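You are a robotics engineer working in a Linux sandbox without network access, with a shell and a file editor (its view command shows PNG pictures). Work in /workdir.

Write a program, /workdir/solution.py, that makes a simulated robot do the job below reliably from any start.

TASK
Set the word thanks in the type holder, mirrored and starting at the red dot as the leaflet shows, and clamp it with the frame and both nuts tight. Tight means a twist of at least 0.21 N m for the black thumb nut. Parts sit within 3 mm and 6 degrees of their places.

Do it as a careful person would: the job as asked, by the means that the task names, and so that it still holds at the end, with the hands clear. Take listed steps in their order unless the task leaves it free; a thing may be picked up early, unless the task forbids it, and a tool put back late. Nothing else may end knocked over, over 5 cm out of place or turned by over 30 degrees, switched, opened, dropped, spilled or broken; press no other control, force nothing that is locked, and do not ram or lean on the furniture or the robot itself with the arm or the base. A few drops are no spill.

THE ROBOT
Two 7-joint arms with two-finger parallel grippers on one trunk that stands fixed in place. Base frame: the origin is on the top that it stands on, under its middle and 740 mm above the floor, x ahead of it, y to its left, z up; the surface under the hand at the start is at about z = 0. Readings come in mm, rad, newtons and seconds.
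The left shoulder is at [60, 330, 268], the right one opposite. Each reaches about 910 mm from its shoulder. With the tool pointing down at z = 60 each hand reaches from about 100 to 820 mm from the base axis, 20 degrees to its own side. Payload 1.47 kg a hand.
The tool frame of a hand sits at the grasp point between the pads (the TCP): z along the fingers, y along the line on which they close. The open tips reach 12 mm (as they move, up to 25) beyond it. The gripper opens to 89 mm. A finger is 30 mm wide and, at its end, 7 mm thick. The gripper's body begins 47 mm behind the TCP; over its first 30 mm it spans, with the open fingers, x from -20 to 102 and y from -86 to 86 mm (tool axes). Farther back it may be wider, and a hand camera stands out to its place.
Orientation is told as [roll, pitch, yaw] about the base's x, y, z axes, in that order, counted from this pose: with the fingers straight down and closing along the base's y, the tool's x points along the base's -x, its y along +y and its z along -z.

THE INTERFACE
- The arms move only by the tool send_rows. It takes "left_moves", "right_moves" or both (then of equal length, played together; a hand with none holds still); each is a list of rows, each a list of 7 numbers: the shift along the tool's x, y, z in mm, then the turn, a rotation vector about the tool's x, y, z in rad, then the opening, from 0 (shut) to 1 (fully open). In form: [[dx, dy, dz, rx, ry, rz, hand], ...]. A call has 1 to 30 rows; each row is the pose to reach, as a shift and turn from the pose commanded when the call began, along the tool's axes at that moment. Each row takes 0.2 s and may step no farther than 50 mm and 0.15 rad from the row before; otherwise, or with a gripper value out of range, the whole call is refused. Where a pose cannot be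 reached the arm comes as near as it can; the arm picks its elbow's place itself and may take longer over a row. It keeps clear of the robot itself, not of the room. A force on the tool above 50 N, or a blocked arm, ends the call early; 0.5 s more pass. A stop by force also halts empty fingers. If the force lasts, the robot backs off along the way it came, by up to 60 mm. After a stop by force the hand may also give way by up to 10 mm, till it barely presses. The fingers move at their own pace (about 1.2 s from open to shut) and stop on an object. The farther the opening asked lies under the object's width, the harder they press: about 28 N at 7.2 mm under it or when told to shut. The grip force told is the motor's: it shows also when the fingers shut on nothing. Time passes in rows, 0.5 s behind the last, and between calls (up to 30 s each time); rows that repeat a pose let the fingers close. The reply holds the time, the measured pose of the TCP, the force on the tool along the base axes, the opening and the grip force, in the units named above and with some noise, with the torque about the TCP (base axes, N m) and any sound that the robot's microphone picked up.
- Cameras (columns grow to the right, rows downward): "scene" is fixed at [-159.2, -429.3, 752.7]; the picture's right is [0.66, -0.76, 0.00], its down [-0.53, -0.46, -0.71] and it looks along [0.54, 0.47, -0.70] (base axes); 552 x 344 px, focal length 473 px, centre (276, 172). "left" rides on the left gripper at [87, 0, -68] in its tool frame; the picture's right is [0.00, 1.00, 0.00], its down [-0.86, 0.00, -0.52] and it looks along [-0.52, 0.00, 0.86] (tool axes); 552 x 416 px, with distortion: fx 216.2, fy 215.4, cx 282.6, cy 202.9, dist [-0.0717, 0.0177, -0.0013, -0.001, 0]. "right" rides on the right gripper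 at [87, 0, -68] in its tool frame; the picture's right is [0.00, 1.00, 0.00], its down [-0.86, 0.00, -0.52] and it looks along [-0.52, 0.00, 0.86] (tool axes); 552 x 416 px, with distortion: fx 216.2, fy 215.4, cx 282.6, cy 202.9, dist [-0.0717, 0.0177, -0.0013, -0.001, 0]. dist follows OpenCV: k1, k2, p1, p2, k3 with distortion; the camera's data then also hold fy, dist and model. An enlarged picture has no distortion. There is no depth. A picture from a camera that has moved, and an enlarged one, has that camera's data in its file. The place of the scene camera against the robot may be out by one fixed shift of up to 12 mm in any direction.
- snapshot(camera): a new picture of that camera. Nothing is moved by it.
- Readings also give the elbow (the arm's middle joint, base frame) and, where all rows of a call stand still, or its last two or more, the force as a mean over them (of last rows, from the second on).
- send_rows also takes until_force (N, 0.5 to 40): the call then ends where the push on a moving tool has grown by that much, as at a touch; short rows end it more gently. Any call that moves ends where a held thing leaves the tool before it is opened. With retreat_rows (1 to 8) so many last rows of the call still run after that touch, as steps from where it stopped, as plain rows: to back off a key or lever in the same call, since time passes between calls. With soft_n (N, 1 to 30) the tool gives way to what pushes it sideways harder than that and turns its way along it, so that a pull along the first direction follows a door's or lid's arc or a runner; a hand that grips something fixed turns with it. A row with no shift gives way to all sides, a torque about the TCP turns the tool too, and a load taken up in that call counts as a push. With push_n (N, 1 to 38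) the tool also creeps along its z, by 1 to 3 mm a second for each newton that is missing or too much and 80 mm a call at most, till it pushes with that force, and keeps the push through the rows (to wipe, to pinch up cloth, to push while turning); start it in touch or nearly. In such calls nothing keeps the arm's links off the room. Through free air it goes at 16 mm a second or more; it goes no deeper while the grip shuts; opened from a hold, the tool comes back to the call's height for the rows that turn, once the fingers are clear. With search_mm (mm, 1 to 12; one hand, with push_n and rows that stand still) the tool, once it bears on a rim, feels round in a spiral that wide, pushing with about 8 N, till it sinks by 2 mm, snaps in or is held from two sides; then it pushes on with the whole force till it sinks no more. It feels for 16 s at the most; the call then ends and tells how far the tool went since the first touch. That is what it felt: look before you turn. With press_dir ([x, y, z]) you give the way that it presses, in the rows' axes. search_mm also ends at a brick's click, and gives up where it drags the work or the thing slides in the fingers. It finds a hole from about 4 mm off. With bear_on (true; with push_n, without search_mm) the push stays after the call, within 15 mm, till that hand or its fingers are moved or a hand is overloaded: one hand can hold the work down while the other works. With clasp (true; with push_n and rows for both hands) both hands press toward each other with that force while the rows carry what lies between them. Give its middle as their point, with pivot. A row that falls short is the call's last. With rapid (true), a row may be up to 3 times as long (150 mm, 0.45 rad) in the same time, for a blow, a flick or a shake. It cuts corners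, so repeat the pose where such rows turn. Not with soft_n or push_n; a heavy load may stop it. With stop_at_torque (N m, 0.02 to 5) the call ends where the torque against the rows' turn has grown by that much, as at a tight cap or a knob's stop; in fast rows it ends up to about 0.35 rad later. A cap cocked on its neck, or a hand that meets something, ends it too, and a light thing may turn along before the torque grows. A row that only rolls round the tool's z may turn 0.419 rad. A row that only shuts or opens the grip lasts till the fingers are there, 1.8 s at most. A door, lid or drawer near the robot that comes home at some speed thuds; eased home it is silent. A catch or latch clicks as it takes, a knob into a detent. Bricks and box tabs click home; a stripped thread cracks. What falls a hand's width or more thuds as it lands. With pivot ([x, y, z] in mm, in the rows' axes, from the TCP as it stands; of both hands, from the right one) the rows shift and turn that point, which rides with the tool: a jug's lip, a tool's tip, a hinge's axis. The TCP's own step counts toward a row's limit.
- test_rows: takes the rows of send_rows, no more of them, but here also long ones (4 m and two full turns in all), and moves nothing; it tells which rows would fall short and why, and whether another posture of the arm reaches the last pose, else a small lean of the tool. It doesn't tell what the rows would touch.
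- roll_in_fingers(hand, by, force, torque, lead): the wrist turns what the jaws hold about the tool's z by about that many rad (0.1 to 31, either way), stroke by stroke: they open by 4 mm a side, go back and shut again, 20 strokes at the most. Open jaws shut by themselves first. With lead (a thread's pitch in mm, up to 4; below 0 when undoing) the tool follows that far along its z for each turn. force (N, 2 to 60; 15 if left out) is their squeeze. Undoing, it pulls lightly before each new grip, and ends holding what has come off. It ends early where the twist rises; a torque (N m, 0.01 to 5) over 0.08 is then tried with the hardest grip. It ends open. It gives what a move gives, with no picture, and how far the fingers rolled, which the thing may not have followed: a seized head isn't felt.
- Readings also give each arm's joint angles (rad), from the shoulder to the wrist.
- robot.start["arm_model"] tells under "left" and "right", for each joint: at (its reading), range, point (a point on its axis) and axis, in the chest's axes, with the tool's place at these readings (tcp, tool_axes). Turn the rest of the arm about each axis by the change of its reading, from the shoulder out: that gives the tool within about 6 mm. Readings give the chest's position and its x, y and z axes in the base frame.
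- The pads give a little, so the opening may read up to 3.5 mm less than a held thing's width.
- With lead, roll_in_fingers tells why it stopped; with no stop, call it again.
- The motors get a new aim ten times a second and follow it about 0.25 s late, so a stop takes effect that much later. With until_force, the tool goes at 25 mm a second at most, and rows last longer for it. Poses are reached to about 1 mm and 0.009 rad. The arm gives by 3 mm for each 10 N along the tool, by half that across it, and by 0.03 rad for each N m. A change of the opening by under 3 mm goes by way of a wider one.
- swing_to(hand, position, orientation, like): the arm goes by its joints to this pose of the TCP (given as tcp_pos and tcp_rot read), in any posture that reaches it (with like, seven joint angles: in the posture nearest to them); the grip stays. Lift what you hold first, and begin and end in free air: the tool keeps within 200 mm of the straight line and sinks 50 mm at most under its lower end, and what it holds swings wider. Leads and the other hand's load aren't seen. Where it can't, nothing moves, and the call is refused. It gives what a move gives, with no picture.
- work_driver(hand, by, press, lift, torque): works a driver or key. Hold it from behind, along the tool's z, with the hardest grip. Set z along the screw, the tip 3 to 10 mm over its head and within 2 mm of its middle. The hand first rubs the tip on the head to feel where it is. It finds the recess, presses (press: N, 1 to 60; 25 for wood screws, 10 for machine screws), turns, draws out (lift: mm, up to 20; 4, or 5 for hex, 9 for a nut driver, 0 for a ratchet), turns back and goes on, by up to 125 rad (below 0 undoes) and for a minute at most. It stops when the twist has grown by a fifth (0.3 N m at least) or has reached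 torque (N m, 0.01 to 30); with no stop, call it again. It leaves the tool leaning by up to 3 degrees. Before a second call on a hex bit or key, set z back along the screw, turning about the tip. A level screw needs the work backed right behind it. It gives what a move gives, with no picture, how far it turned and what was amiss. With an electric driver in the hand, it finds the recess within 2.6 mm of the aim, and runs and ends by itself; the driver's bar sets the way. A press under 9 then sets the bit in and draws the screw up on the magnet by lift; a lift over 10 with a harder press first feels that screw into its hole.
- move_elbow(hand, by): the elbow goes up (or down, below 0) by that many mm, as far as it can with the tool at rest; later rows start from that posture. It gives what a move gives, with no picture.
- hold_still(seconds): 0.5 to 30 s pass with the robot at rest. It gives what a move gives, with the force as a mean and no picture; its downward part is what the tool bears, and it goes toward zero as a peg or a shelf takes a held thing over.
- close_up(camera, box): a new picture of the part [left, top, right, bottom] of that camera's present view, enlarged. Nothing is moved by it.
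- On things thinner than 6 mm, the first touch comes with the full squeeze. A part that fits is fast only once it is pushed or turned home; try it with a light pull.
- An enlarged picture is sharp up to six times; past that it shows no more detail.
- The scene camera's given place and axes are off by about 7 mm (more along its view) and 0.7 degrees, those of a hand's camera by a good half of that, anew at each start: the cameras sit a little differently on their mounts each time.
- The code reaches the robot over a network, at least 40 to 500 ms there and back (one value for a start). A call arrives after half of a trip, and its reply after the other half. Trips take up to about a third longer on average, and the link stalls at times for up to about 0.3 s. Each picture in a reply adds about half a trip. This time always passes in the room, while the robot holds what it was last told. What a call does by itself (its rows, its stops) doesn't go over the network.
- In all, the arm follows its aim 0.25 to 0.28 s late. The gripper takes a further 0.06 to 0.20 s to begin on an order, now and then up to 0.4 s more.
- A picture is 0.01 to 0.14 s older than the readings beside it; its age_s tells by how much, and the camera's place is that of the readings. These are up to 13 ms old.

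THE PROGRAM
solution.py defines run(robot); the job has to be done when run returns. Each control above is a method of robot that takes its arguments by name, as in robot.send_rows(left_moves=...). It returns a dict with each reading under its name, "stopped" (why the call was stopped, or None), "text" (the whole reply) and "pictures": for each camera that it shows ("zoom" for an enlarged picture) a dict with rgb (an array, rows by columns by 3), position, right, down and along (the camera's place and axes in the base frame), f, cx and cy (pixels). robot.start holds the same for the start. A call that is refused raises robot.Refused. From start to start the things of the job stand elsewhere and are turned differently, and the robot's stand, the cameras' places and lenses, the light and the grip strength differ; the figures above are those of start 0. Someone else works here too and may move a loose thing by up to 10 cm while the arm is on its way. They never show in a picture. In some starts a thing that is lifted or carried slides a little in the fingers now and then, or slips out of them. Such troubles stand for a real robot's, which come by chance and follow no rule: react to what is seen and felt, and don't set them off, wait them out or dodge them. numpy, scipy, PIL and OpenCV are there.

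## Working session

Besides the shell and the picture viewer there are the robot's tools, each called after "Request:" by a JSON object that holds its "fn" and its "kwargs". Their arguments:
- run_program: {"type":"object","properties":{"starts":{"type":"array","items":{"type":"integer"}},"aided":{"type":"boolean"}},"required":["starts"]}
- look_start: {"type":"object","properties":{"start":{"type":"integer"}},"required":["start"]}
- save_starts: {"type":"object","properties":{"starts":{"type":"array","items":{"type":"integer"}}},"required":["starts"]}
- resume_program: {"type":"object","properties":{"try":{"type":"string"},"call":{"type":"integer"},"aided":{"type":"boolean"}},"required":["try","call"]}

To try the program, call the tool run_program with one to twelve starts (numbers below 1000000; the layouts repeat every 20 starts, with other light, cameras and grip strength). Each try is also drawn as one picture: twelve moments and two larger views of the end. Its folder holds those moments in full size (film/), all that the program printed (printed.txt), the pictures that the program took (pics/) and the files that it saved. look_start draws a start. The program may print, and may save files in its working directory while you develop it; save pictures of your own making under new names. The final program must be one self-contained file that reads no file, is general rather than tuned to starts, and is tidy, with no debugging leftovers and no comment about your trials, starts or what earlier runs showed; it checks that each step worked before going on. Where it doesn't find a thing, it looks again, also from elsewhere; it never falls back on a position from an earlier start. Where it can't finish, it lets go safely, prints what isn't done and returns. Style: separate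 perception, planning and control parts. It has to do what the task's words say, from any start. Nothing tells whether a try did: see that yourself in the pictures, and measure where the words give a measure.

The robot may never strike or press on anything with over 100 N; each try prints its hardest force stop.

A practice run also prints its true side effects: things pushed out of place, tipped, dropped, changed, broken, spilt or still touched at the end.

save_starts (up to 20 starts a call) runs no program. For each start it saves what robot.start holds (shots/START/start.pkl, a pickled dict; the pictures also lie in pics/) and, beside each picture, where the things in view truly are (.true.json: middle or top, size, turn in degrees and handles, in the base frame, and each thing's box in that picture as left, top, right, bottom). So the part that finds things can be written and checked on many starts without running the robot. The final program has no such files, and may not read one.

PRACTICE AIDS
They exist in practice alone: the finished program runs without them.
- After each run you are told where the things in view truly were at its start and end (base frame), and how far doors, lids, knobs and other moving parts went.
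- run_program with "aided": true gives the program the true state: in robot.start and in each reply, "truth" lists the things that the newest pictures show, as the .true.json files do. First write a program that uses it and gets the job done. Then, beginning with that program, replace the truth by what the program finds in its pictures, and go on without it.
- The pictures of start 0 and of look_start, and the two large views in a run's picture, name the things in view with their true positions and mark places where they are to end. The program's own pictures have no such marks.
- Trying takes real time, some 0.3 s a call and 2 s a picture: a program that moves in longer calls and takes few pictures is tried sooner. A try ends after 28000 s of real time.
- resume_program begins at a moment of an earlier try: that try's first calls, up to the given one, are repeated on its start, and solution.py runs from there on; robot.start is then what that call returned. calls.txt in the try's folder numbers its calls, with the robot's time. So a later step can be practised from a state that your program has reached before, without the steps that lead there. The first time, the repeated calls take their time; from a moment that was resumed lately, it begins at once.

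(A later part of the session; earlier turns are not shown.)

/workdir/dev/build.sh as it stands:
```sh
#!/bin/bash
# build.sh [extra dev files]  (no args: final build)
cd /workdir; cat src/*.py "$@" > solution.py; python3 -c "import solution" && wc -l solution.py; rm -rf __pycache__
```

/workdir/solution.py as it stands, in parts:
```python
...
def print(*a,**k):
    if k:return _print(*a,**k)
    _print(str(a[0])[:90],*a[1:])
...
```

```bash
cd /workdir; cat src/g_job.py
```

```text
# ======================================================================================
# Control: the job
# ======================================================================================

SQUEEZE = 12.0  # how much narrower than a part the fingers are told to close
SNUG_TWIST = 0.12  # N m; tells that a nut has come down on the frame
TIGHT_TWISTS = (0.35, 0.3, 0.26, 0.24)  # N m; the lower ones are for fingers that slip before the first
CARRY_STRIDE = 14.0
MOST_SETBACKS = 14
LOOKOUTS = [(300, 170, 180, 10), (290, 160, 90, 0), (270, 170, 10, 10), (290, 200, 250, 10)]  # x, y, yaw, pitch


def height_over(tool, hand):
    return (hand.pose - tool)[2, 3]


class Job:
    """Looks, moves and checks, step by step."""

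    def __init__(self, robot):
        self.robot = robot
        self.hands = [Hand(robot, side) for side in ("left", "right")]
        self.scene = Scene([hand.arm.shoulder for hand in self.hands])
        self.planner = Planner(self.scene, self.hands)
        self.lookouts = itertools.cycle(LOOKOUTS)
        self.tight = []  # the seats whose nuts are tight

    # ---- getting about ----

    def travel(self, hand, goal):
        """Swings an empty, upright hand to a goal. Any other one keeps to a trail, by rows."""
        hand.right_elbow()
        roadmap = self.planner.roadmap(hand)
        if hand.load or max(tilt(pose @ DOWN) for pose in (hand.aim, goal)) > 20:
            stride = CARRY_STRIDE if hand.load else 30
            return hand.follow(roadmap.trail(goal, stride), 1.3 * stride)
        while True:
            (start, _), *stops = roadmap.route(goal)
            hand.move(start, stride=20)
            try:
                for pose, joints in stops:
                    hand.swing(pose, joints)
            except self.robot.Refused:
                roadmap.barred.append(pose)
            else:
                return hand.move(goal, stride=15)

    def park(self, hand):
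        place = self.planner.parking(hand)
        if not near(hand.aim, place, 10, 10):
            self.travel(hand, place)

    def innermost_first(self):
        return sorted(self.hands, key=lambda hand: hand.sign * hand.aim[1, 3])

    def make_room_for(self, hand):
        self.park(self.planner.other(hand))

    # ---- looking ----

    def prepare(self):
        """Brings the hands over the table and finds each camera's place on its hand."""
        for hand in self.innermost_first():
            hand.set_gap(TYPE_DEPTH)
            for joints in first_postures(hand):
                hand.swing(hand.arm.forward(joints)[0], joints)
        for hand in self.hands:
            self.travel(hand, shift(*hand.aim[:3, 3]) @ turn("z", hand.sign * 90) @ DOWN)
            views = []
            for gap in (TYPE_DEPTH, FULL_GAP):
                hand.set_gap(gap)
                views.append(hand.look(moved(hand.pose, finger_outline(gap).edges[:, :3]), 10))
            calibrate(views)

    def survey(self):
        """Looks over the whole table with both hands and notes where everything is."""
        scene = self.scene
        x, y, yaw, pitch = next(self.lookouts)
        for hand in self.innermost_first():
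            self.travel(hand, shift(x, hand.sign * y, 300) @ turn("z", hand.sign * yaw) @ turn("y", pitch) @ DOWN)
            hand.set_gap(FULL_GAP)
        views = [hand.overview() for hand in self.hands]
        if not scene.board:
            quality, board = find_board(views)
            if quality < LIKELY:
                raise Setback("the board was not found")
            scene.board = board
        scene.loose = []
        self.find_holder(views)
        self.check_next_seat()
        if FRAME_SEAT not in scene.seated:
            self.find_frame(views)
        for thorough, own_side in itertools.product((False, True), (True, False)):
            for hand, view in zip(self.hands, views):
                self.find_small_things(hand, view, own_side, thorough)

    def find_holder(self, overviews):
        """Finds the holder. Its ends are told apart by the red dot or, once known, by its last pose."""
        scene, known = self.scene, self.scene.holder
        if known:
            with suppress(Setback):
                return self.measure_holder(*self.hands)
        first_yaw = heading(known.pose) @ turn("z", -90) if known else np.eye(4)
        for rough in spot_bars(overviews, known.shape if known else HOLDER, shift(z=BOARD_TOP) @ first_yaw)[:3]:
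            views = [hand.look(rough.corners, 15) for hand in self.hands]
            quality, holder = max((settle_holder([view], rough, scene.board) for view in views), key=itemgetter(0))
            ends = turned_about(holder, (0, 180))
            redness = [max(dot_redness(view, end) for view in views) for end in ends]
            if quality > LIKELY and (known or abs(redness[0] - redness[1]) > 0.12):
                scene.holder = holder if known else ends[np.argmax(redness)]
                return None
        raise Setback("the holder with its red dot was not found")

    def check_next_seat(self):
        """Notes a part that has reached its seat in spite of a setback."""
        scene = self.scene
        for seat, hand in itertools.product(scene.empty_seats()[:1], self.hands):
            if part := self.look_in_seat(hand, seat):
                return scene.fill(seat, part if seat.shape is NUT else seat.carried(scene.holder.pose))
        return None

    def check_letters(self):
        """Makes sure that no letter has been knocked out of its seat while something was cleared off the row."""
        scene = self.scene
        self.survey()
        for seat in scene.seated:
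            letter, rest = seat.carried(scene.holder.pose), scene.assembly(but=seat)
            views = [hand.look(letter.corners, 16) for hand in self.hands]
            scores = [best_match([view], [letter], 8, [rest], SAME_LEVEL)[0]
                      for view in views if view.shows(letter.corners, scene.loose).all()]
            if scores and max(scores) < UNLIKELY:
                scene.doubt(seat)
                raise Setback(f"the {seat.shape.name} has left its place")

    def nearest_first(self, part):
        return sorted(self.hands, key=lambda hand: length(hand.aim[:3, 3] - part.middle))

    def find_frame(self, overviews):
        level = (spot_bars(overviews, FRAME, shift(z=height))[0] for height in (RAIL_TOP, BOARD_TOP))
        blue = (bar for view in overviews for bar in spot_blue_bars(view, self.scene.fixtures))
        by_holder = (FRAME_SEAT.carried(self.scene.holder.pose @ shift(y=aside)) for aside in (-25, 25))
        for rough in itertools.chain(level, blue, by_holder):
            if any(self.inspect(hand, rough) for hand in self.nearest_first(rough)):
                return

    def find_small_things(self, hand, overview, own_side, thorough):
        """Takes a close look at each spot on one side of the table that no known thing explains.
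        A thorough search, for a part that is still missing, takes in the holder and the frame too."""
        def known():
            small = [part for part in scene.loose if part.shape is not FRAME] + scene.contents()
            return scene.fixtures + (small if thorough else scene.things())

        scene = self.scene
        for place in spot_small_things(overview, known())[:16]:
            wanted = scene.unaccounted() and not (thorough and scene.count([*TYPES.values(), NUT]) >= len(SEATS) - 1)
            if wanted and (hand.sign * place[1] > 0) == own_side and overview.shows(place[None], known(), 4)[0]:
                view = hand.look(place[None], 42)
                rounds = itertools.islice(small_guesses(place, view.eye, scene), 2 + thorough)
                quality, part = recognise(view, rounds, scene)
                if quality > LIKELY and all(other.distance(part.middle) > 2 for other in scene.things()):
                    scene.loose.append(part)

    def inspect(self, hand, part):
        """Looks at the place of a loose part; gives what is there now, or None."""
        scene = self.scene
        scene.forget(part)
        view = hand.look(part.corners, 18)
        if edge_on(view, part):
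            views = [view, scene.last_views[FRAME]]
            seen = fit(part, views, (4, 3, 2, 1.5, 1.2, 0.7, 0.4), others=scene.things())
            if all(score(seen, [each], scene.things()) > LIKELY for each in views):
                return scene.replace(part, seen)
        if part.shape is FRAME:
            rounds = frame_guesses(part)
        else:
            own_rank = 0 if tilt(part.pose) < UPRIGHT else 1
            rounds = (groups + [[part]] if rank == own_rank else groups
                      for rank, groups in enumerate(small_guesses(part.middle, view.eye, scene)))
        quality, seen = recognise(view, rounds, scene)
        if quality < LIKELY:
            return None
        scene.last_views[seen.shape] = view
        twins = [twin for twin in seen.twins() + turned_about(seen, (180,))
                 if score(twin, [view], scene.things()) > score(seen, [view], scene.things()) - 0.1]
        return scene.replace(part, most_like(part.pose, twins))

    def sees(self, hand, part):
        """Whether a loose part is in its place."""
        views, others = [hand.look(part.corners, 10)], self.scene.things(part)
        return score(fit(part, views, others=others), views, others) > 0.8 * LIKELY

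    def find(self, seat):
        """The loose part for a seat, or a fallen type that may turn out to be it. One in the seat's way comes first."""
        def may_fit(part):
            fallen_type = part.shape in TYPES.values() and tilt(part.pose) > UPRIGHT
            return part.shape is seat.shape or fallen_type and seat in LETTER_SEATS

        def rank(part):
            distance = length(part.middle - seat.carried(self.scene.holder.pose).middle)
            return distance > 50, part.shape is not seat.shape, tilt(part.pose)

        for _ in range(5):
            if parts := list(filter(may_fit, self.scene.loose)):
                return min(parts, key=rank)
            self.survey()
        raise Setback(f"the {seat.shape.name} was not found")

    def measure_holder(self, *hands):
        def measure(hand):
            view = hand.look(scene.holder.corners, 8)
            others = scene.loose + ([hand.load.carried(view.tool)] if hand.load else [])
            return settle_holder([view], scene.holder, scene.board, others)

        scene = self.scene
        quality, holder = max(map(measure, hands), key=itemgetter(0))
        if quality < LIKELY:
            raise Setback("the holder is no longer where it was")
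        scene.holder = holder

    def measure_load(self, hand):
        """Finds how the held part sits in the fingers now; tells whether that worked."""
        quality, load = seen_in_fingers(hand.look(hand.load.carried(hand.pose).corners, 8), hand.load)
        if quality > LIKELY:
            hand.load = load
        return quality > LIKELY

    def look_in_seat(self, hand, seat, rises=None):
        """The part that sits in a seat, or one of the rises above it; or None."""
        holder = self.scene.assembly(but=seat)
        if rises is None:
            rises = np.linspace(0, THREAD_LENGTH, 3) if seat.shape is NUT else (0,)
        places = [seat.carried(holder.pose @ shift(z=rise)) for rise in rises]
        view = hand.look(places[0].corners, 12)
        turns = range(-15, 15, 5) if seat.shape is NUT else (0,)
        found = [best_match([view], turned_about(place, turns), 3, [holder], SAME_LEVEL) for place in places]
        miss, quality, part = min(((length(part.middle - place.middle), quality, part)
                                   for place, (quality, part) in zip(places, found)), key=itemgetter(0))
        if quality < LIKELY or miss > 2.8 or right_way_round(view, part) is not part:
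            return None
        return places[0] if seat.shape is FRAME else part

    def confirm(self, hand, seat, rises=None):
        part = self.look_in_seat(hand, seat, rises)
        if not part:
            raise Setback(f"the {seat.shape.name} does not sit in its place")
        self.scene.fill(seat, part)

    # ---- taking and setting down ----

    def fetch(self, seat):
        """Gets the part for a seat into a hand, held so that it can be seated; gives the hand."""
        failures = self.planner.failures
        for _ in range(14):
            part = self.find(seat)
            move = self.planner.next_move(part, seat)
            self.make_room_for(move.hand)
            failures.append((move.hand, part.pose @ move.grip.tool))
            try:
                part = self.approach(part, move)
            except NoWay:
                continue
            if part and not move.grip.width:
                self.drag(part, move)
                continue
            if part:
                self.pick(move.hand, part, move.grip)
                if move.goal is not None:
                    self.set_down(move.hand, move.goal)
            failures.pop()
            if move.hand.load:
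                return move.hand
            if part and self.scene.by_open_row(part):
                self.check_letters()
        raise Setback(f"the {seat.shape.name} could not be taken")

    def approach(self, part, move):
        """Brings the hand over a part and looks; gives the part if the move still suits it, or None."""
        hand, grip = move.hand, move.grip
        hand.set_gap(grip.width + FINGER_PLAY)
        self.travel(hand, part.pose @ grip.tool @ shift(z=-STAND_OFF))
        seen = self.inspect(hand, part)
        suits = (seen and abs(seen.shape.corners - part.shape.corners).max() < 1 and near(seen.pose, part.pose, 6, 10)
                 and (seen.shape is part.shape or move.goal is not None)
                 and self.planner.grip_cost(hand, seen.pose, grip, seen) < np.inf)
        return seen if suits else None

    def drag(self, part, move):
        """Draws a part out of a tight place with the tips of the shut fingers."""
        hand, tool = move.hand, part.pose @ move.grip.tool
        step = shift(*(move.goal - part.pose)[:2, 3])
        hand.set_gap(0)
        hand.move(shift(z=8) @ tool, stride=10)
        hand.feel(shift(z=-9) @ tool, 3, stride=1)
        hand.press([hand.aim] * 5 + paced([hand.aim, step @ hand.aim], 4), 5, UP)
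        hand.move(hand.aim @ shift(z=-STAND_OFF), stride=15)
        self.inspect(hand, self.scene.replace(part, part.carried(step)))

    def reach_in(self, hand, goal, part=None):
        """Brings the open fingers round a part, after a last look whether it is still there."""
        if hand.feel(goal @ shift(z=-28), 8, stride=5):
            raise Setback("the hand met something on its way")
        hand.trim(goal @ shift(z=-28), 1.0)
        if part and not self.sees(hand, part):
            raise Setback(f"the {part.shape.name} is no longer where it was")
        if hand.feel(hand.aim @ shift(z=28), 8, stride=4):
            raise Setback("the fingers met something on their way")
        hand.trim(goal, 0.8)

    def pick(self, hand, part, grip):
        self.reach_in(hand, part.pose @ grip.tool, part)
        if part.shape is FRAME and grip.width < FRAME_WIDTH:  # a bar is thin, so the tips go as deep as they can
            hand.feel(hand.aim @ shift(z=2.5), 2.5, stride=0.4)
        hand.set_gap(grip.width - SQUEEZE)
        if not -4.5 < hand.gap - grip.width < 2:
            hand.set_gap(hand.gap + FINGER_PLAY)
            raise Setback(f"the fingers missed the {part.shape.name}")
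        self.scene.forget(part)
        hand.load = Part(part.shape, inverse(grip.tool))
        hand.source = hand.load.carried(hand.pose).pose
        hand.move(self.planner.lift(hand), stride=10)

    def release(self, hand):
        """Opens the fingers and backs off; gives the part as it was left."""
        part, hand.load = hand.load.carried(hand.pose), None
        hand.set_gap(hand.gap + FINGER_PLAY + 2)
        hand.move(hand.aim @ shift(z=-STAND_OFF), stride=15)
        return part

    def set_down(self, hand, goal):
        tool = goal @ inverse(hand.load.pose)
        self.travel(hand, shift(z=CARRY_HEIGHT) @ tool)
        self.measure_load(hand)
        if self.planner.grip_cost(hand, goal, hand.grip) < HARD:
            hand.move(shift(z=CARRY_HEIGHT) @ goal @ hand.grip.tool, stride=8)
        self.inspect(hand, self.put_down(hand))

    def put_down(self, hand):
        """Lowers the load until it rests, and lets go; gives the part as it was left."""
        height = hand.load.carried(hand.aim).lowest
        if not hand.feel(shift(z=min(0.0, BOARD_TOP + 4 - height)) @ hand.aim, 6, stride=4):
            hand.feel(shift(z=-BOARD_TOP - 6) @ hand.aim, 4, stride=1)
        return self.release(hand)

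    def let_go(self, hand):
        """Draws a hand back and sets down whatever it still holds."""
        drawn_back = hand.aim @ shift(z=-45 * (hand.aim[2, 3] < 100))
        for _ in range(2):  # the late report of a slip may cut the first move short
            with suppress(Setback):
                hand.move(drawn_back, stride=8)
        if hand.load:
            for goal in [*self.planner.set_downs(hand, hand.load.shape, hand.grip, np.eye(4))[:3], hand.source]:
                with suppress(NoWay):
                    return self.set_down(hand, goal)
            self.put_down(hand)
        return None

    # ---- seating ----

    def raised(self, hand, rise):
        """A hand's commanded pose, shifted along the holder's studs."""
        return shift(*rise * self.scene.holder.pose[:3, 2]) @ hand.aim

    def hover(self, hand, seat, offset):
        """Holds the load at an offset from its seat and measures it and the holder there.
        Gives the tool pose for any offset from the seat, along the holder's axes."""
        def tool_for(x=0.0, y=0.0, z=0.0):
            return self.scene.holder.pose @ shift(x, y, z) @ twin.pose @ inverse(hand.load.pose)

        cost, twin = self.planner.seating(hand, hand.grip, seat.carried(shift(z=2)))
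        twin = most_like(twin.pose, seat.twins())
        if cost == np.inf:
            raise Setback(f"the {seat.shape.name} cannot be seated as it is held")
        self.travel(hand, tool_for(*offset))
        if not self.measure_load(hand):
            raise Setback(f"the {seat.shape.name} does not sit in the fingers as it should")
        self.measure_holder(hand)
        return tool_for

    def seat_letter(self, hand, seat):
        """Lowers the type into the pocket a little off the row, then slides it up to it."""
        packed, over_wall = (POCKET_LENGTH - ROW_LENGTH) / 2, WALL_TOP - PLATE_TOP + 3
        for _ in range(4):
            tool_for = self.hover(hand, seat, (-3.5, 0, LETTER_HEIGHT + 10))
            hand.move(tool_for(-3.5, 0, LETTER_HEIGHT + 4), stride=10)
            if not hand.feel(tool_for(-3.5, 0, over_wall), 6, stride=4):
                hand.feel(tool_for(-0.3, 0, over_wall), 6)
                hand.trim(tool_for(-0.3, 0, over_wall), 0.9)
                hand.feel(self.raised(hand, -over_wall - 1), 8, stride=1.5)
                hand.rest()
                if height_over(tool_for(), hand) < 2.2:
                    hand.feel(tool_for(packed + 0.8), 6, stride=0.7)
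                    hand.move(tool_for(packed - 0.2))
                    return self.release(hand)
            hand.move(self.raised(hand, 15), stride=10)
        raise Setback(f"the {seat.shape.name} does not go into the holder")

    def seat_frame(self, hand, seat):
        """Lowers the frame's window over the letters and its holes over the studs."""
        over_letters = PLATE_TOP + LETTER_HEIGHT - BOSS_TOP + 2
        for _ in range(6):
            tool_for = self.hover(hand, seat, (0, 0, over_letters + 8))
            hand.move(tool_for(z=over_letters), stride=4)
            hand.trim(tool_for(z=over_letters), 0.7, lever=STUD_X)
            hand.feel(self.raised(hand, -over_letters - 1), 7, stride=1.2)
            hand.rest()
            if height_over(tool_for(), hand) < 2.5:
                return self.release(hand)
            hand.move(tool_for(z=over_letters), stride=4)
        raise Setback("the frame does not go over the letters")

    def seat_nut(self, hand, seat):
        """Feels the nut onto its stud and slides it down to the thread."""
        for _ in range(4):
            tool_for = self.hover(hand, seat, (0, 0, NUT_HEIGHT + 18))
            hand.move(tool_for(z=NUT_HEIGHT + 2), stride=5)
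            hand.trim(tool_for(z=NUT_HEIGHT + 2), 0.8)
            hand.feel(self.raised(hand, THREAD_LENGTH - NUT_HEIGHT - 2.5), 6, stride=1)
            if height_over(tool_for(z=THREAD_LENGTH), hand) > 3:
                hand.press([hand.aim] * 10, 8, self.scene.holder.pose[:3, 2], search_mm=3)
            if height_over(tool_for(z=THREAD_LENGTH), hand) < 3:
                return self.release(hand)
            hand.move(self.raised(hand, 12), stride=5)
        raise Setback("the nut does not go onto its stud")

    def fill(self, seat):
        hand = self.fetch(seat)
        try:
            {FRAME: self.seat_frame, NUT: self.seat_nut}.get(seat.shape, self.seat_letter)(hand, seat)
        except Setback:
            if hand.load:
                rest_of_way = seat.carried(self.scene.holder.pose).middle - hand.load.carried(hand.aim).middle
                self.planner.failures.append((hand, shift(*rest_of_way) @ hand.aim))
            raise
        self.confirm(hand, seat)

    def tighten(self, seat):
        """Runs a nut down stroke by stroke with a light grip, then twists it tight with the hardest."""
        scene = self.scene
        nut = Part(NUT, rigid(scene.seated[seat].pose[:3, :3], seat.pose[:3, 3]))
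        hand, start, degrees = self.planner.strokes(nut.carried(scene.holder.pose))
        self.make_room_for(hand)
        hand.set_gap(NUT_FLATS + FINGER_PLAY)
        self.travel(hand, start @ shift(z=-STAND_OFF))
        on_holder = inverse(scene.holder.pose) @ start
        self.measure_holder(hand)
        start = scene.holder.pose @ on_holder
        self.reach_in(hand, start)

        def stroke(gap, degrees, torque, stride):
            hand.move(start)
            hand.set_gap(gap)
            if abs(hand.gap - NUT_FLATS) > 2.5:
                raise Setback("the fingers missed the nut")
            reached = hand.screw(scene.holder.pose[:3, 2], degrees, torque, stride)
            hand.set_gap(NUT_FLATS + FINGER_PLAY - 2)
            return reached

        strokes = iter(range(int(2 * THREAD_LENGTH / THREAD_PITCH * 360 / degrees)))
        tight = any(any(stroke(NUT_FLATS - 4.5, degrees, SNUG_TWIST, 8) for _ in strokes) and stroke(0, 30, torque, 1.2)
                    for torque in TIGHT_TWISTS)
        hand.move(hand.aim @ shift(z=-STAND_OFF), stride=15)
        if not tight:
            scene.doubt(seat)
            raise Setback("the nut has not come down tight")
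        scene.fill(seat, nut.carried(scene.holder.pose))
        self.measure_holder(hand)
        self.confirm(hand, seat, rises=(0,))
        self.tight.append(seat)

    def work(self):
        for hand in self.hands:
            self.let_go(hand)
        if not self.scene.board:
            self.prepare()
        self.survey()
        for seat in SEATS:
            if seat not in self.scene.seated:
                self.fill(seat)
            if seat in NUT_SEATS and seat not in self.tight:
                self.tighten(seat)

    def withdraw(self):
        """Empties the hands and takes them clear, as far as that can be done."""
        for hand in self.hands:
            with suppress(Setback, self.robot.Refused):
                self.let_go(hand)
            with suppress(Setback, self.robot.Refused):
                if hand.load:
                    self.put_down(hand)
                if self.scene.board:
                    self.park(hand)

    def undone(self):
        return ([f"the {seat.shape.name} is not in its place" for seat in self.scene.empty_seats()]
                + ["a nut is not tight" for seat in NUT_SEATS if seat not in self.tight])


def run(robot):
    job = Job(robot)
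    setbacks = Counter()  # for each stage of the job
    while job.undone() and setbacks[len(job.undone())] < MOST_SETBACKS:
        try:
            job.work()
        except (Setback, robot.Refused) as setback:
            print(f"Setback: {setback}.")
            setbacks[len(job.undone())] += 1
    job.withdraw()
    print("Not done: " + "; ".join(job.undone()) + "." if job.undone() else "The word is set and clamped.")
```

```bash
cd /workdir; cat src/f_hand.py; cat src/a_base.py
```

```text
# ======================================================================================
# Control: one hand
# ======================================================================================

def paced(poses, stride):
    """The way along poses, without the first, in steps of a stride (mm and degrees) at most."""
    way = []
    for start, end in zip(poses, poses[1:]):
        steps = int(max(np.array(apart(start, end)) / (stride, min(8, stride)))) + 1
        way += [between(start, end, (step + 1) / steps) for step in range(steps)]
    return way


class Hand:
    """Moves one arm by rows, keeps track of its commanded pose and takes its pictures."""

    MOST_ROWS = 30

    def __init__(self, robot, side):
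        start = robot.start
        self.robot, self.side, self.reading = robot, side, start
        self.arm = Arm(start["arm_model"][side], rigid(np.transpose(start["chest axes"]), start["chest position"]))
        self.sign = float(np.sign(self.arm.shoulder[1]))
        self.camera = Camera(start["pictures"][side])
        self.aim, self.opening, self.settled = self.pose, self.gap, False
        self.load = None  # the held part, in the tool's frame
        self.source = None  # the pose at which that part was taken

    def value(self, name):
        return self.reading[f"{self.side}_{name}"]

    @property
    def pose(self):
        return rigid(Rotation.from_euler("xyz", self.value("tcp_rot")).as_matrix(), self.value("tcp_pos")) @ DOWN

    @property
    def gap(self):
        return self.value("finger_gap")

    @property
    def joints(self):
        return np.array(self.value("joint angles"))

    @property
    def touching(self):
        return length(np.array(self.value("force"))) > 7

    @property
    def bodies(self):
        """The hand and its load, in the tool's frame."""
        return [Part(hand_shape(round(self.gap)), np.eye(4))] + [self.load] * bool(self.load)

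    @property
    def grip(self):
        return Grip(inverse(self.load.pose), self.gap)

    def note(self, reply, aim):
        """Takes in the reply to a move; tells why the move ended early, or None."""
        self.reading, self.settled = reply, False
        short = "out of reach" in reply["text"] and not near(self.pose, aim, 2, 1)
        reason = reply["stopped"] or ("out of reach" if short else None)
        self.aim = self.pose if reason else aim
        if self.load and (self.gap < max(1, self.opening + 3) or "left the tool" in reply["text"]):
            lost, self.load = self.load, None
            raise Setback(f"the {lost.shape.name} has slipped out of the fingers")
        return reason

    def insist(self, reason):
        if reason:
            raise Setback(f"the {self.side} hand's move ended early ({reason})")

    def send(self, poses, **options):
        """Plays one row for each pose; tells why that ended early, or None."""
        share = float(np.clip(self.opening / FULL_GAP, 0, 1))
        for first in range(0, len(poses), self.MOST_ROWS):
            batch = poses[first:first + self.MOST_ROWS]
            rows = [[*to_step(inverse(self.aim) @ pose).tolist(), share] for pose in batch]
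            reason = self.note(self.robot.send_rows(**{f"{self.side}_moves": rows}, **options), batch[-1])
            if reason:
                return reason
        return None

    def swing(self, goal, joints):
        """Goes by the joints to a pose, in the given posture."""
        orientation = Rotation.from_matrix((goal @ DOWN)[:3, :3]).as_euler("xyz")
        self.insist(self.note(self.robot.swing_to(hand=self.side, position=goal[:3, 3].tolist(),
                                                  orientation=orientation.tolist(), like=joints.tolist()), goal))

    def right_elbow(self):
        """Rows let the elbow wander sideways, where it may meet the room. Short swings bring it back."""
        with suppress(self.robot.Refused):
            for joints in self.arm.righting(self.aim, self.joints):
                self.swing(self.aim, joints)

    def follow(self, poses, stride):
        """Goes along poses in short legs, and back over a leg on which the arm has come to touch something."""
        way, was_clear = [self.aim, *paced([self.aim, *poses], stride)], False
        for first in range(0, len(way) - 1, 8):
            leg = way[first:first + 9]
            reason = self.send(leg[1:])
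            clear = "leant on" not in self.reading["text"]
            if was_clear and not clear:
                self.move(leg[0], stride)
                reason = "the arm touched something"
            self.insist(reason)
            self.right_elbow()
            was_clear = clear

    def move(self, goal, stride=30.0):
        if not near(self.aim, goal, 0.05, 0.05):
            self.insist(self.send(paced([self.aim, goal], stride)))

    def feel(self, goal, force, stride=2.0):
        """Moves gently toward a goal; tells whether a touch ended that early."""
        return self.send(paced([self.aim, goal], stride), until_force=force) is not None

    def press(self, poses, force, normal, **options):
        """Plays rows while pressing on a surface with the given normal."""
        self.send(poses, push_n=force, press_dir=(-normal @ self.aim[:3, :3]).tolist(), **options)
        self.aim = self.pose

    def screw(self, axis, degrees, torque, stride):
        """Turns the tool down a thread that points along an axis; tells whether the twist has reached the torque."""
        inward = -axis @ self.aim[:3, :3]
        goal = self.aim @ rigid(spin(np.radians(degrees) * inward), THREAD_PITCH * degrees / 360 * inward)
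        preload = min(0.0, float(axis @ self.value("wrist_torque")))
        reason = self.send(paced([self.aim, goal], stride), stop_at_torque=torque - preload)
        if reason and "torque" not in reason:
            self.insist(reason)
        return bool(reason)

    def trim(self, goal, tolerance=0.4, lever=30.0):
        """Corrects the command until the measured pose is the goal, or something is in the way."""
        for _ in range(5):
            self.rest()
            error = to_step(inverse(self.pose) @ goal)
            if self.touching or max(length(error[:2]), abs(error[2]) / 2, lever * abs(error[5])) < tolerance:
                break
            self.move(self.aim @ from_step(0.8 * error))

    def set_gap(self, gap):
        if abs(self.opening - gap) > 2.5:
            self.opening = gap
            self.send([self.aim])

    def rest(self):
        if not self.settled:
            self.note(self.robot.hold_still(seconds=0.5), self.aim)
            self.settled = True

    def view(self, box):
        reply = self.robot.close_up(camera=self.side, box=box)
        view = View(reply["pictures"]["zoom"], self.camera, self.gap)
        self.camera.compare(view.reported_tool, self.pose)
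        return view

    def look(self, points, margin):
        """An enlarged picture round the points."""
        self.rest()
        return self.view(self.camera.box(self.pose, points, margin))

    def overview(self):
        self.rest()
        return self.view([0, 0, *map(int, self.camera.size)])
"""Sets the word THANKS in a type holder and clamps it with the frame and two thumb nuts.

Perception fits edge models of the parts to enlarged pictures of the hand cameras.
Planning picks views, grips and paths that the arms reach and that touch nothing else.
Control moves the hands by sight and touch and checks each step before the next one.
Lengths are in mm, forces in N; poses are 4 x 4 matrices in the base frame.
"""
import copy
import heapq
import itertools
from collections import Counter
from contextlib import suppress
from dataclasses import dataclass
from functools import cached_property, lru_cache, partial
from operator import itemgetter

import cv2
import numpy as np
from scipy.spatial import KDTree
from scipy.spatial.transform import Rotation


class Setback(Exception):
    """A step did not work; it may be tried again after a new look."""


class NoWay(Setback):
    """No free way leads to a pose; the hand has not set out."""


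# ======================================================================================
# Rigid motions
# ======================================================================================

def rigid(axes=np.eye(3), origin=(0, 0, 0)):
    pose = np.eye(4)
    pose[:3, :3], pose[:3, 3] = axes, origin
    return pose


def shift(x=0.0, y=0.0, z=0.0):
    return rigid(origin=(x, y, z))


def spin(vector):
    """The rotation matrix of a rotation vector."""
    return cv2.Rodrigues(np.asarray(vector, float))[0]


def turn(axis, degrees):
    return rigid(spin(np.radians(degrees) * np.eye(3)["xyz".index(axis)]))


def yaws(step, span=360):
    return [turn("z", yaw) for yaw in np.arange(0, span, step)]


def inverse(pose):
    return rigid(pose[:3, :3].T, -pose[:3, :3].T @ pose[:3, 3])


def moved(pose, points):
    return np.asarray(points, float) @ pose[:3, :3].T + pose[:3, 3]


def from_step(step):
    """The pose of six numbers: a shift and a rotation vector."""
    return rigid(spin(step[3:]), step[:3])


def to_step(pose):
    return np.r_[pose[:3, 3], Rotation.from_matrix(pose[:3, :3]).as_rotvec()]


def between(first, second, share):
    return first @ from_step(share * to_step(inverse(first) @ second))


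def length(vectors):
    return np.linalg.norm(vectors, axis=-1)


def unit(vectors):
    return vectors / (length(vectors)[..., None] + 1e-12)


def angle(first, second):
    return np.degrees(np.arccos(np.clip(np.dot(first, second), -1, 1)))


def apart(first, second):
    """The distance (mm) and the angle (degrees) between two poses."""
    step = to_step(inverse(first) @ second)
    return length(step[:3]), np.degrees(length(step[3:]))


def near(first, second, distance, degrees):
    return bool(np.all(np.array(apart(first, second)) < (distance, degrees)))


UP = np.array([0.0, 0.0, 1.0])
DOWN = turn("y", 180)  # the tool's axes at orientation zero


def tilt(pose):
    return angle(pose[:3, 2], UP)


def heading(pose):
    """The turn about the vertical that a nearly level pose has."""
    return turn("z", np.degrees(np.arctan2(pose[1, 0], pose[0, 0])))
```

```bash
cd /workdir; dev/build.sh; awk 'length>120{print FILENAME": "FNR}' solution.py; python3 -m pyflakes solution.py 2>&1 | head; python3 - <<'E'
import ast,re,collections
src=open('/workdir/solution.py').read()
t=ast.parse(src)
names=collections.Counter(re.findall(r'[A-Za-z_][A-Za-z_0-9]*',src))
defs=set()
for n in ast.walk(t):
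    if isinstance(n,(ast.FunctionDef,ast.ClassDef)): defs.add(n.name)
    if isinstance(n,ast.Name) and isinstance(n.ctx,ast.Store): defs.add(n.id)
    if isinstance(n,ast.Attribute) and isinstance(n.ctx,ast.Store): defs.add(n.attr)
    if isinstance(n,ast.alias): defs.add((n.asname or n.name).split('.')[0])
    if isinstance(n,ast.arg): defs.add(n.arg)
print([d for d in defs if names[d]<2])
E
grep -n -i -E "start [0-9]|layout|trial|debug|truth|earlier run|pickle|open\(" solution.py; grep -n "print(" solution.py
```

```text
2205 solution.py
python3.13: No module named pyflakes
['__lt__', 'run']
2202:            print(f"Setback: {setback}.")
2205:    print("Not done: " + "; ".join(job.undone()) + "." if job.undone() else "The word is set and clamped.")
```

```bash
cd /workdir; cat dev/z_debug.py; cat dev/z_resume.py; cat dev/z_drop3.py; ls runs | tail -12; ls runs/053_start6
```

```text
# ---- development instrumentation ----
import pickle as _pk, traceback as _tb, time as _time, sys as _sys
np.set_printoptions(precision=1,suppress=True,linewidth=200)
_T0=_time.time();_LIMIT=3600;_WH={};_F=[None];_N=[0];_J=[None];_K=[0];_TR=[None]
def _log(*a):
    if _F[0] is None:_F[0]=open('log.txt','w')
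    print(*a,file=_F[0],flush=True)
def _st(p): return to_step(p)*[1,1,1,57.3,57.3,57.3]
class _R:
    def __init__(s,r): s._r=r
    def __getattr__(s,k):
        f=getattr(s._r,k)
        if k in('start','Refused'):return f
        def g(**kw):
            if _time.time()-_T0>_LIMIT:raise KeyboardInterrupt('dev time limit')
            try:r=f(**kw)
            except s._r.Refused as e:_log(_N[0],'SETBACK refused',k,kw.get('hand'),np.array(kw.get('position',0)),str(e)[:150]);raise
            _N[0]+=1
            if r.get('truth'):
                _TR[0]=r['truth']
                for t in r['truth']:
                    c=np.array(t['centre']);old=_WH.setdefault(t['name'],[])
                    if 'left_tcp_pos' not in r or min(length(c-r[h+'_tcp_pos']) for h in('left','right') if True)<55 and max(r['left_grip_force'],r['right_grip_force'])>5:continue
                    if not any(length(c-o)<5 for o in old):
                        if old:_log(_N[0],'TRUTH',t['name'],c,'yaw',t['yaw'],'tilt',t.get('tilt'))
                        old.append(c)
            fr=_sys._getframe(1);h=fr.f_locals.get('self');sd=getattr(h,'side',kw.get('hand'));who=[]
            while fr and len(who)<4:
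                if fr.f_code.co_name[0] not in '_<' and fr.f_code.co_name not in('send','swing'):who.append(fr.f_code.co_name)
                fr=fr.f_back
            if k=='test_rows':
                if 'every row' not in r['text']:_log(_N[0],'TEST',r['text'][:300].replace('\n',' '))
            elif k!='close_up' and sd:
                extra=[l for l in r['text'].split('\n') if not l.startswith(('left_','right_','chest','clock','left joints','right joints'))]
                _log(_N[0],'%.0f'%r['clock'],'<'.join(who[:2]),sd[0],np.array(r[sd+'_tcp_pos']),'F',np.array(r[sd+'_force']),'Tz',r[sd+'_wrist_torque'][2],'gap',r[sd+'_finger_gap'],r[sd+'_grip_force'],np.array(r[sd+'_joint angles'])[[2,3,6]] if k=='swing_to' else '',' | '.join(extra).replace('the force on the tool changed by as much as was asked','touch').split('; the commanded')[0][:400])
            return r
        return g
_vi=View.__init__
def _vinit(s,p,c,g):_vi(s,p,c,g);s.rgb=p['rgb'];s.n=_N[0];s.pic={k:v for k,v in p.items() if k!='rgb'};_V.append(dict(n=s.n,pic=s.pic,gap=g,mount=c.mount,offset=c.offset))
_V=[]
View.__init__=_vinit
def _draw(view,p,text):
    im=np.ascontiguousarray(view.rgb).copy();pl,_,w=facing_edges(p,view.eye)
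    for (u,v),ww in zip(view.pixels(moved(p.pose,pl)),w):
        if abs(u)+abs(v)<1e4:cv2.circle(im,(int(u*16),int(v*16)),12,(255,0,0) if ww>.45 else (0,255,255),-1,cv2.LINE_AA,4)
    cv2.putText(im,text,(4,16),0,0.55,(255,0,0),2);return im
_IM=[]
def _wrap(name):
    f=globals()[name]
    def _g(views,*a,**k):
        _K[0]+=1;t0=_time.process_time()
        try:q,p=f(views,*a,**k)
        finally:_K[0]-=1
        if not _K[0]:
            if name=='recognise' and _sys._getframe(1).f_code.co_name=='inspect':_state('see')
            who=_sys._getframe(1).f_code.co_name;v=views if isinstance(views,View) else views[0];H=_J[0].scene.holder;p0=p
            if name=='seen_in_fingers':p=p.carried(v.tool)
            rel=inverse(v.tool)@p.pose@DOWN if who=='measure_load' else inverse(H.pose)@p.pose if H and who not in('inspect','find_small_things') else p.pose
            tr=[t for t in _TR[0] or [] if length(np.array(t['centre'])[:2]-p.middle[:2])<12 and p.shape.name.lower() in t['name']]
            _log(_N[0],'  SEE',who,p.shape.name,'%.2f'%q,_st(rel),'tilt %.1f'%tilt(rel),'cpu %.1f'%(_time.process_time()-t0),*[('err',p.middle-t['centre']) for t in tr])
            _IM.append(dict(n=v.n,who=who,name=p.shape.name,q=q,pose=p.pose,jpg=cv2.imencode('.jpg',_draw(v,p,'%d %s %s %.2f'%(v.n,who,p.shape.name,q))[...,::-1],[1,80])[1],pic=v.pic,gap=v.gap,mount=v.camera.mount,offset=v.camera.offset));p=p0
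        return q,p
    globals()[name]=_g
for _n in('best_match','recognise','settle_holder','seen_in_fingers'):_wrap(_n)
_si=Setback.__init__
_ST=[]
def _state(tag,**k):
    j=_J[0];sc=j.scene;P=lambda p:p and (p.shape.name,p.pose)
    _ST.append(dict(n=_N[0],tag=tag,board=P(sc.board),holder=P(sc.holder),seated=[(SEATS.index(s),P(p)) for s,p in sc.seated.items()],loose=[P(p) for p in sc.loose],
        hands=[dict(aim=h.aim,load=P(h.load),opening=h.opening,reading={k:v for k,v in h.reading.items() if k.startswith(h.side)}) for h in j.hands],truth=_TR[0],**k))
def _sinit(s,*a):_si(s,*a);_log(_N[0],'SETBACK',*a);_state(a[0],goal=_sys._getframe(1).f_locals.get('goal'))
Setback.__init__=_sinit
_sc=score
def score(p,v,o=()):
    q=_sc(p,v,o);who=_sys._getframe(1).f_code.co_name
    if who=='sees':
        _log(_N[0],'  SEE',who,p.shape.name,'%.2f'%q,'moved',p.middle-_sys._getframe(1).f_locals['part'].middle);_IM.append(dict(n=v[0].n,who=who,name=p.shape.name,q=q,pose=p.pose,jpg=cv2.imencode('.jpg',_draw(v[0],p,'%d %s %s %.2f'%(v[0].n,who,p.shape.name,q))[...,::-1],[1,80])[1]))
    return q
_nm=Planner.next_move
def _next(s,part,seat):
    _state('plan',part=(part.shape.name,part.pose),seat=SEATS.index(seat));t0=_time.process_time();m=_nm(s,part,seat);_log(_N[0],'PLAN',part.shape.name,part.middle,m.hand.side,'cost %.2f'%m.cost,'w',m.grip.width,'weak %.2f'%m.grip.weakness,'tooltilt %.0f'%tilt(part.pose@m.grip.tool@DOWN),None if m.goal is None else (m.goal[:3,3],round(tilt(m.goal))),'cpu %.1f'%(_time.process_time()-t0));return m
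Planner.next_move=_next
_ji=Job.__init__
def _jinit(s,r):_J[0]=s;_ji(s,r)
Job.__init__=_jinit
_run=run
MOST_SETBACKS=4
_print=print
def print(*a,**k):
    if k:return _print(*a,**k)
    _print(str(a[0])[:90],*a[1:])
def run(robot):
    try:_run(_R(robot))
    except BaseException as e:_log(_tb.format_exc());print('CRASH',repr(e)[:200])
    finally:
        _log('END cpu',_time.process_time());_pk.dump(_IM,open('seen.pkl','wb'));_pk.dump(_V,open('views.pkl','wb'));_pk.dump(dict(states=_ST,start=_J[0].robot.start),open('states.pkl','wb'))


# ---- resume from a dumped state (development) ----
import glob as _gl
def _jinit(s,r):
    _J[0]=s;now=r.start;best=None
    for f in _gl.glob('/workdir/runs/%s/states.pkl'%open('/workdir/dev/resume.txt').read().strip()):
        D=_pk.load(open(f,'rb'))
        for S in D['states']:
            d=sum(length(np.array(h['reading'][sd+'_tcp_pos'])-now[sd+'_tcp_pos']) for h,sd in zip(S['hands'],('left','right')))
            if best is None or d<best[0]:best=(d,D,S,f)
    d,D,S,f=best;_log('resumed',f,S['n'],S['tag'],d);r.start=D['start'];_ji(s,r);_N[0]=S['n']
    SH={x.name:x for x in[*TYPES.values(),NUT,FRAME,HOLDER,BOARD]};P=lambda p:p and Part(SH[p[0]],p[1])
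    sc=s.scene;sc.board=P(S['board']);sc.holder=P(S['holder']);sc.loose=[P(p) for p in S['loose']]
    for k,p in S['seated']:sc.fill(SEATS[k],P(p).carried(sc.holder.pose))
    s.tight=[q for q in NUT_SEATS if q in sc.seated and sc.seated[q].pose[2,3]<30]
    V=_pk.load(open(f.replace('states','views'),'rb'))
    for h,e,v in zip(s.hands,S['hands'],V[4:6]):
        h.aim,h.load,h.opening,h.reading=e['aim'],P(e['load']),e['opening'],dict(now,text='');h.camera.mount=v['mount'];h.camera.offset=v['offset']
Job.__init__=_jinit
_LIMIT=330;MOST_SETBACKS=4


# ---- injected drops of the frame (development) ----
_send=Hand.send;_DR=dict(n=0,rng=None)
def _dsend(h,poses,**o):
    j=_J[0];rng=_DR['rng']=_DR['rng'] or np.random.default_rng(int(abs(j.robot.start['left_tcp_pos'][0]*1000+j.robot.start['right_force'][0]*77)))
    who=[f.name for f in _tb.extract_stack()]
    if h.load and not o and (h.load.shape is FRAME and _DR['n']<3 or _DR['n']==0 and len(j.scene.seated)==_DR.setdefault('k',rng.integers(1,6))) and 'hover' in who and h.reading['clock']<1150:
        H=j.scene.holder;lim=_DR.setdefault(_DR['n'],rng.uniform(7,24));seat=j.scene.empty_seats()[0].carried(H.pose).middle
        for k,(a,b) in enumerate(zip([h.aim,*poses],poses)):
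          for p in paced([a,b],2):
            if length((h.load.carried(p).middle-seat)[:2])<lim:
                _DR['n']+=1;_send(h,[*poses[:k],p]);_log(_N[0],'SETBACK inject',h.load.shape.name,moved(inverse(H.pose),h.load.carried(p).middle))
                keep,load=h.opening,h.load;h.load=None;h.opening=h.gap+3.5;_send(h,[h.aim]);h.opening=keep;_send(h,[h.aim]);h.load=load
                return _send(h,[h.aim])
    return _send(h,poses,**o)
Hand.send=_dsend;MOST_SETBACKS=11;_LIMIT=2200
_fill=Job.fill
def _fill2(s,seat):
    if seat.shape is NUT:raise KeyboardInterrupt('frame seated after %d drops'%_DR['n'])
    return _fill(s,seat)
Job.fill=_fill2
049_start9
050_start4
051_start4
052_start4
053_start0
053_start10
053_start11
053_start15
053_start18
053_start19
053_start3
053_start6
calls.txt
film
film.png
log.txt
pics
printed.txt
seen.pkl
solution.py
states.pkl
views.pkl
```

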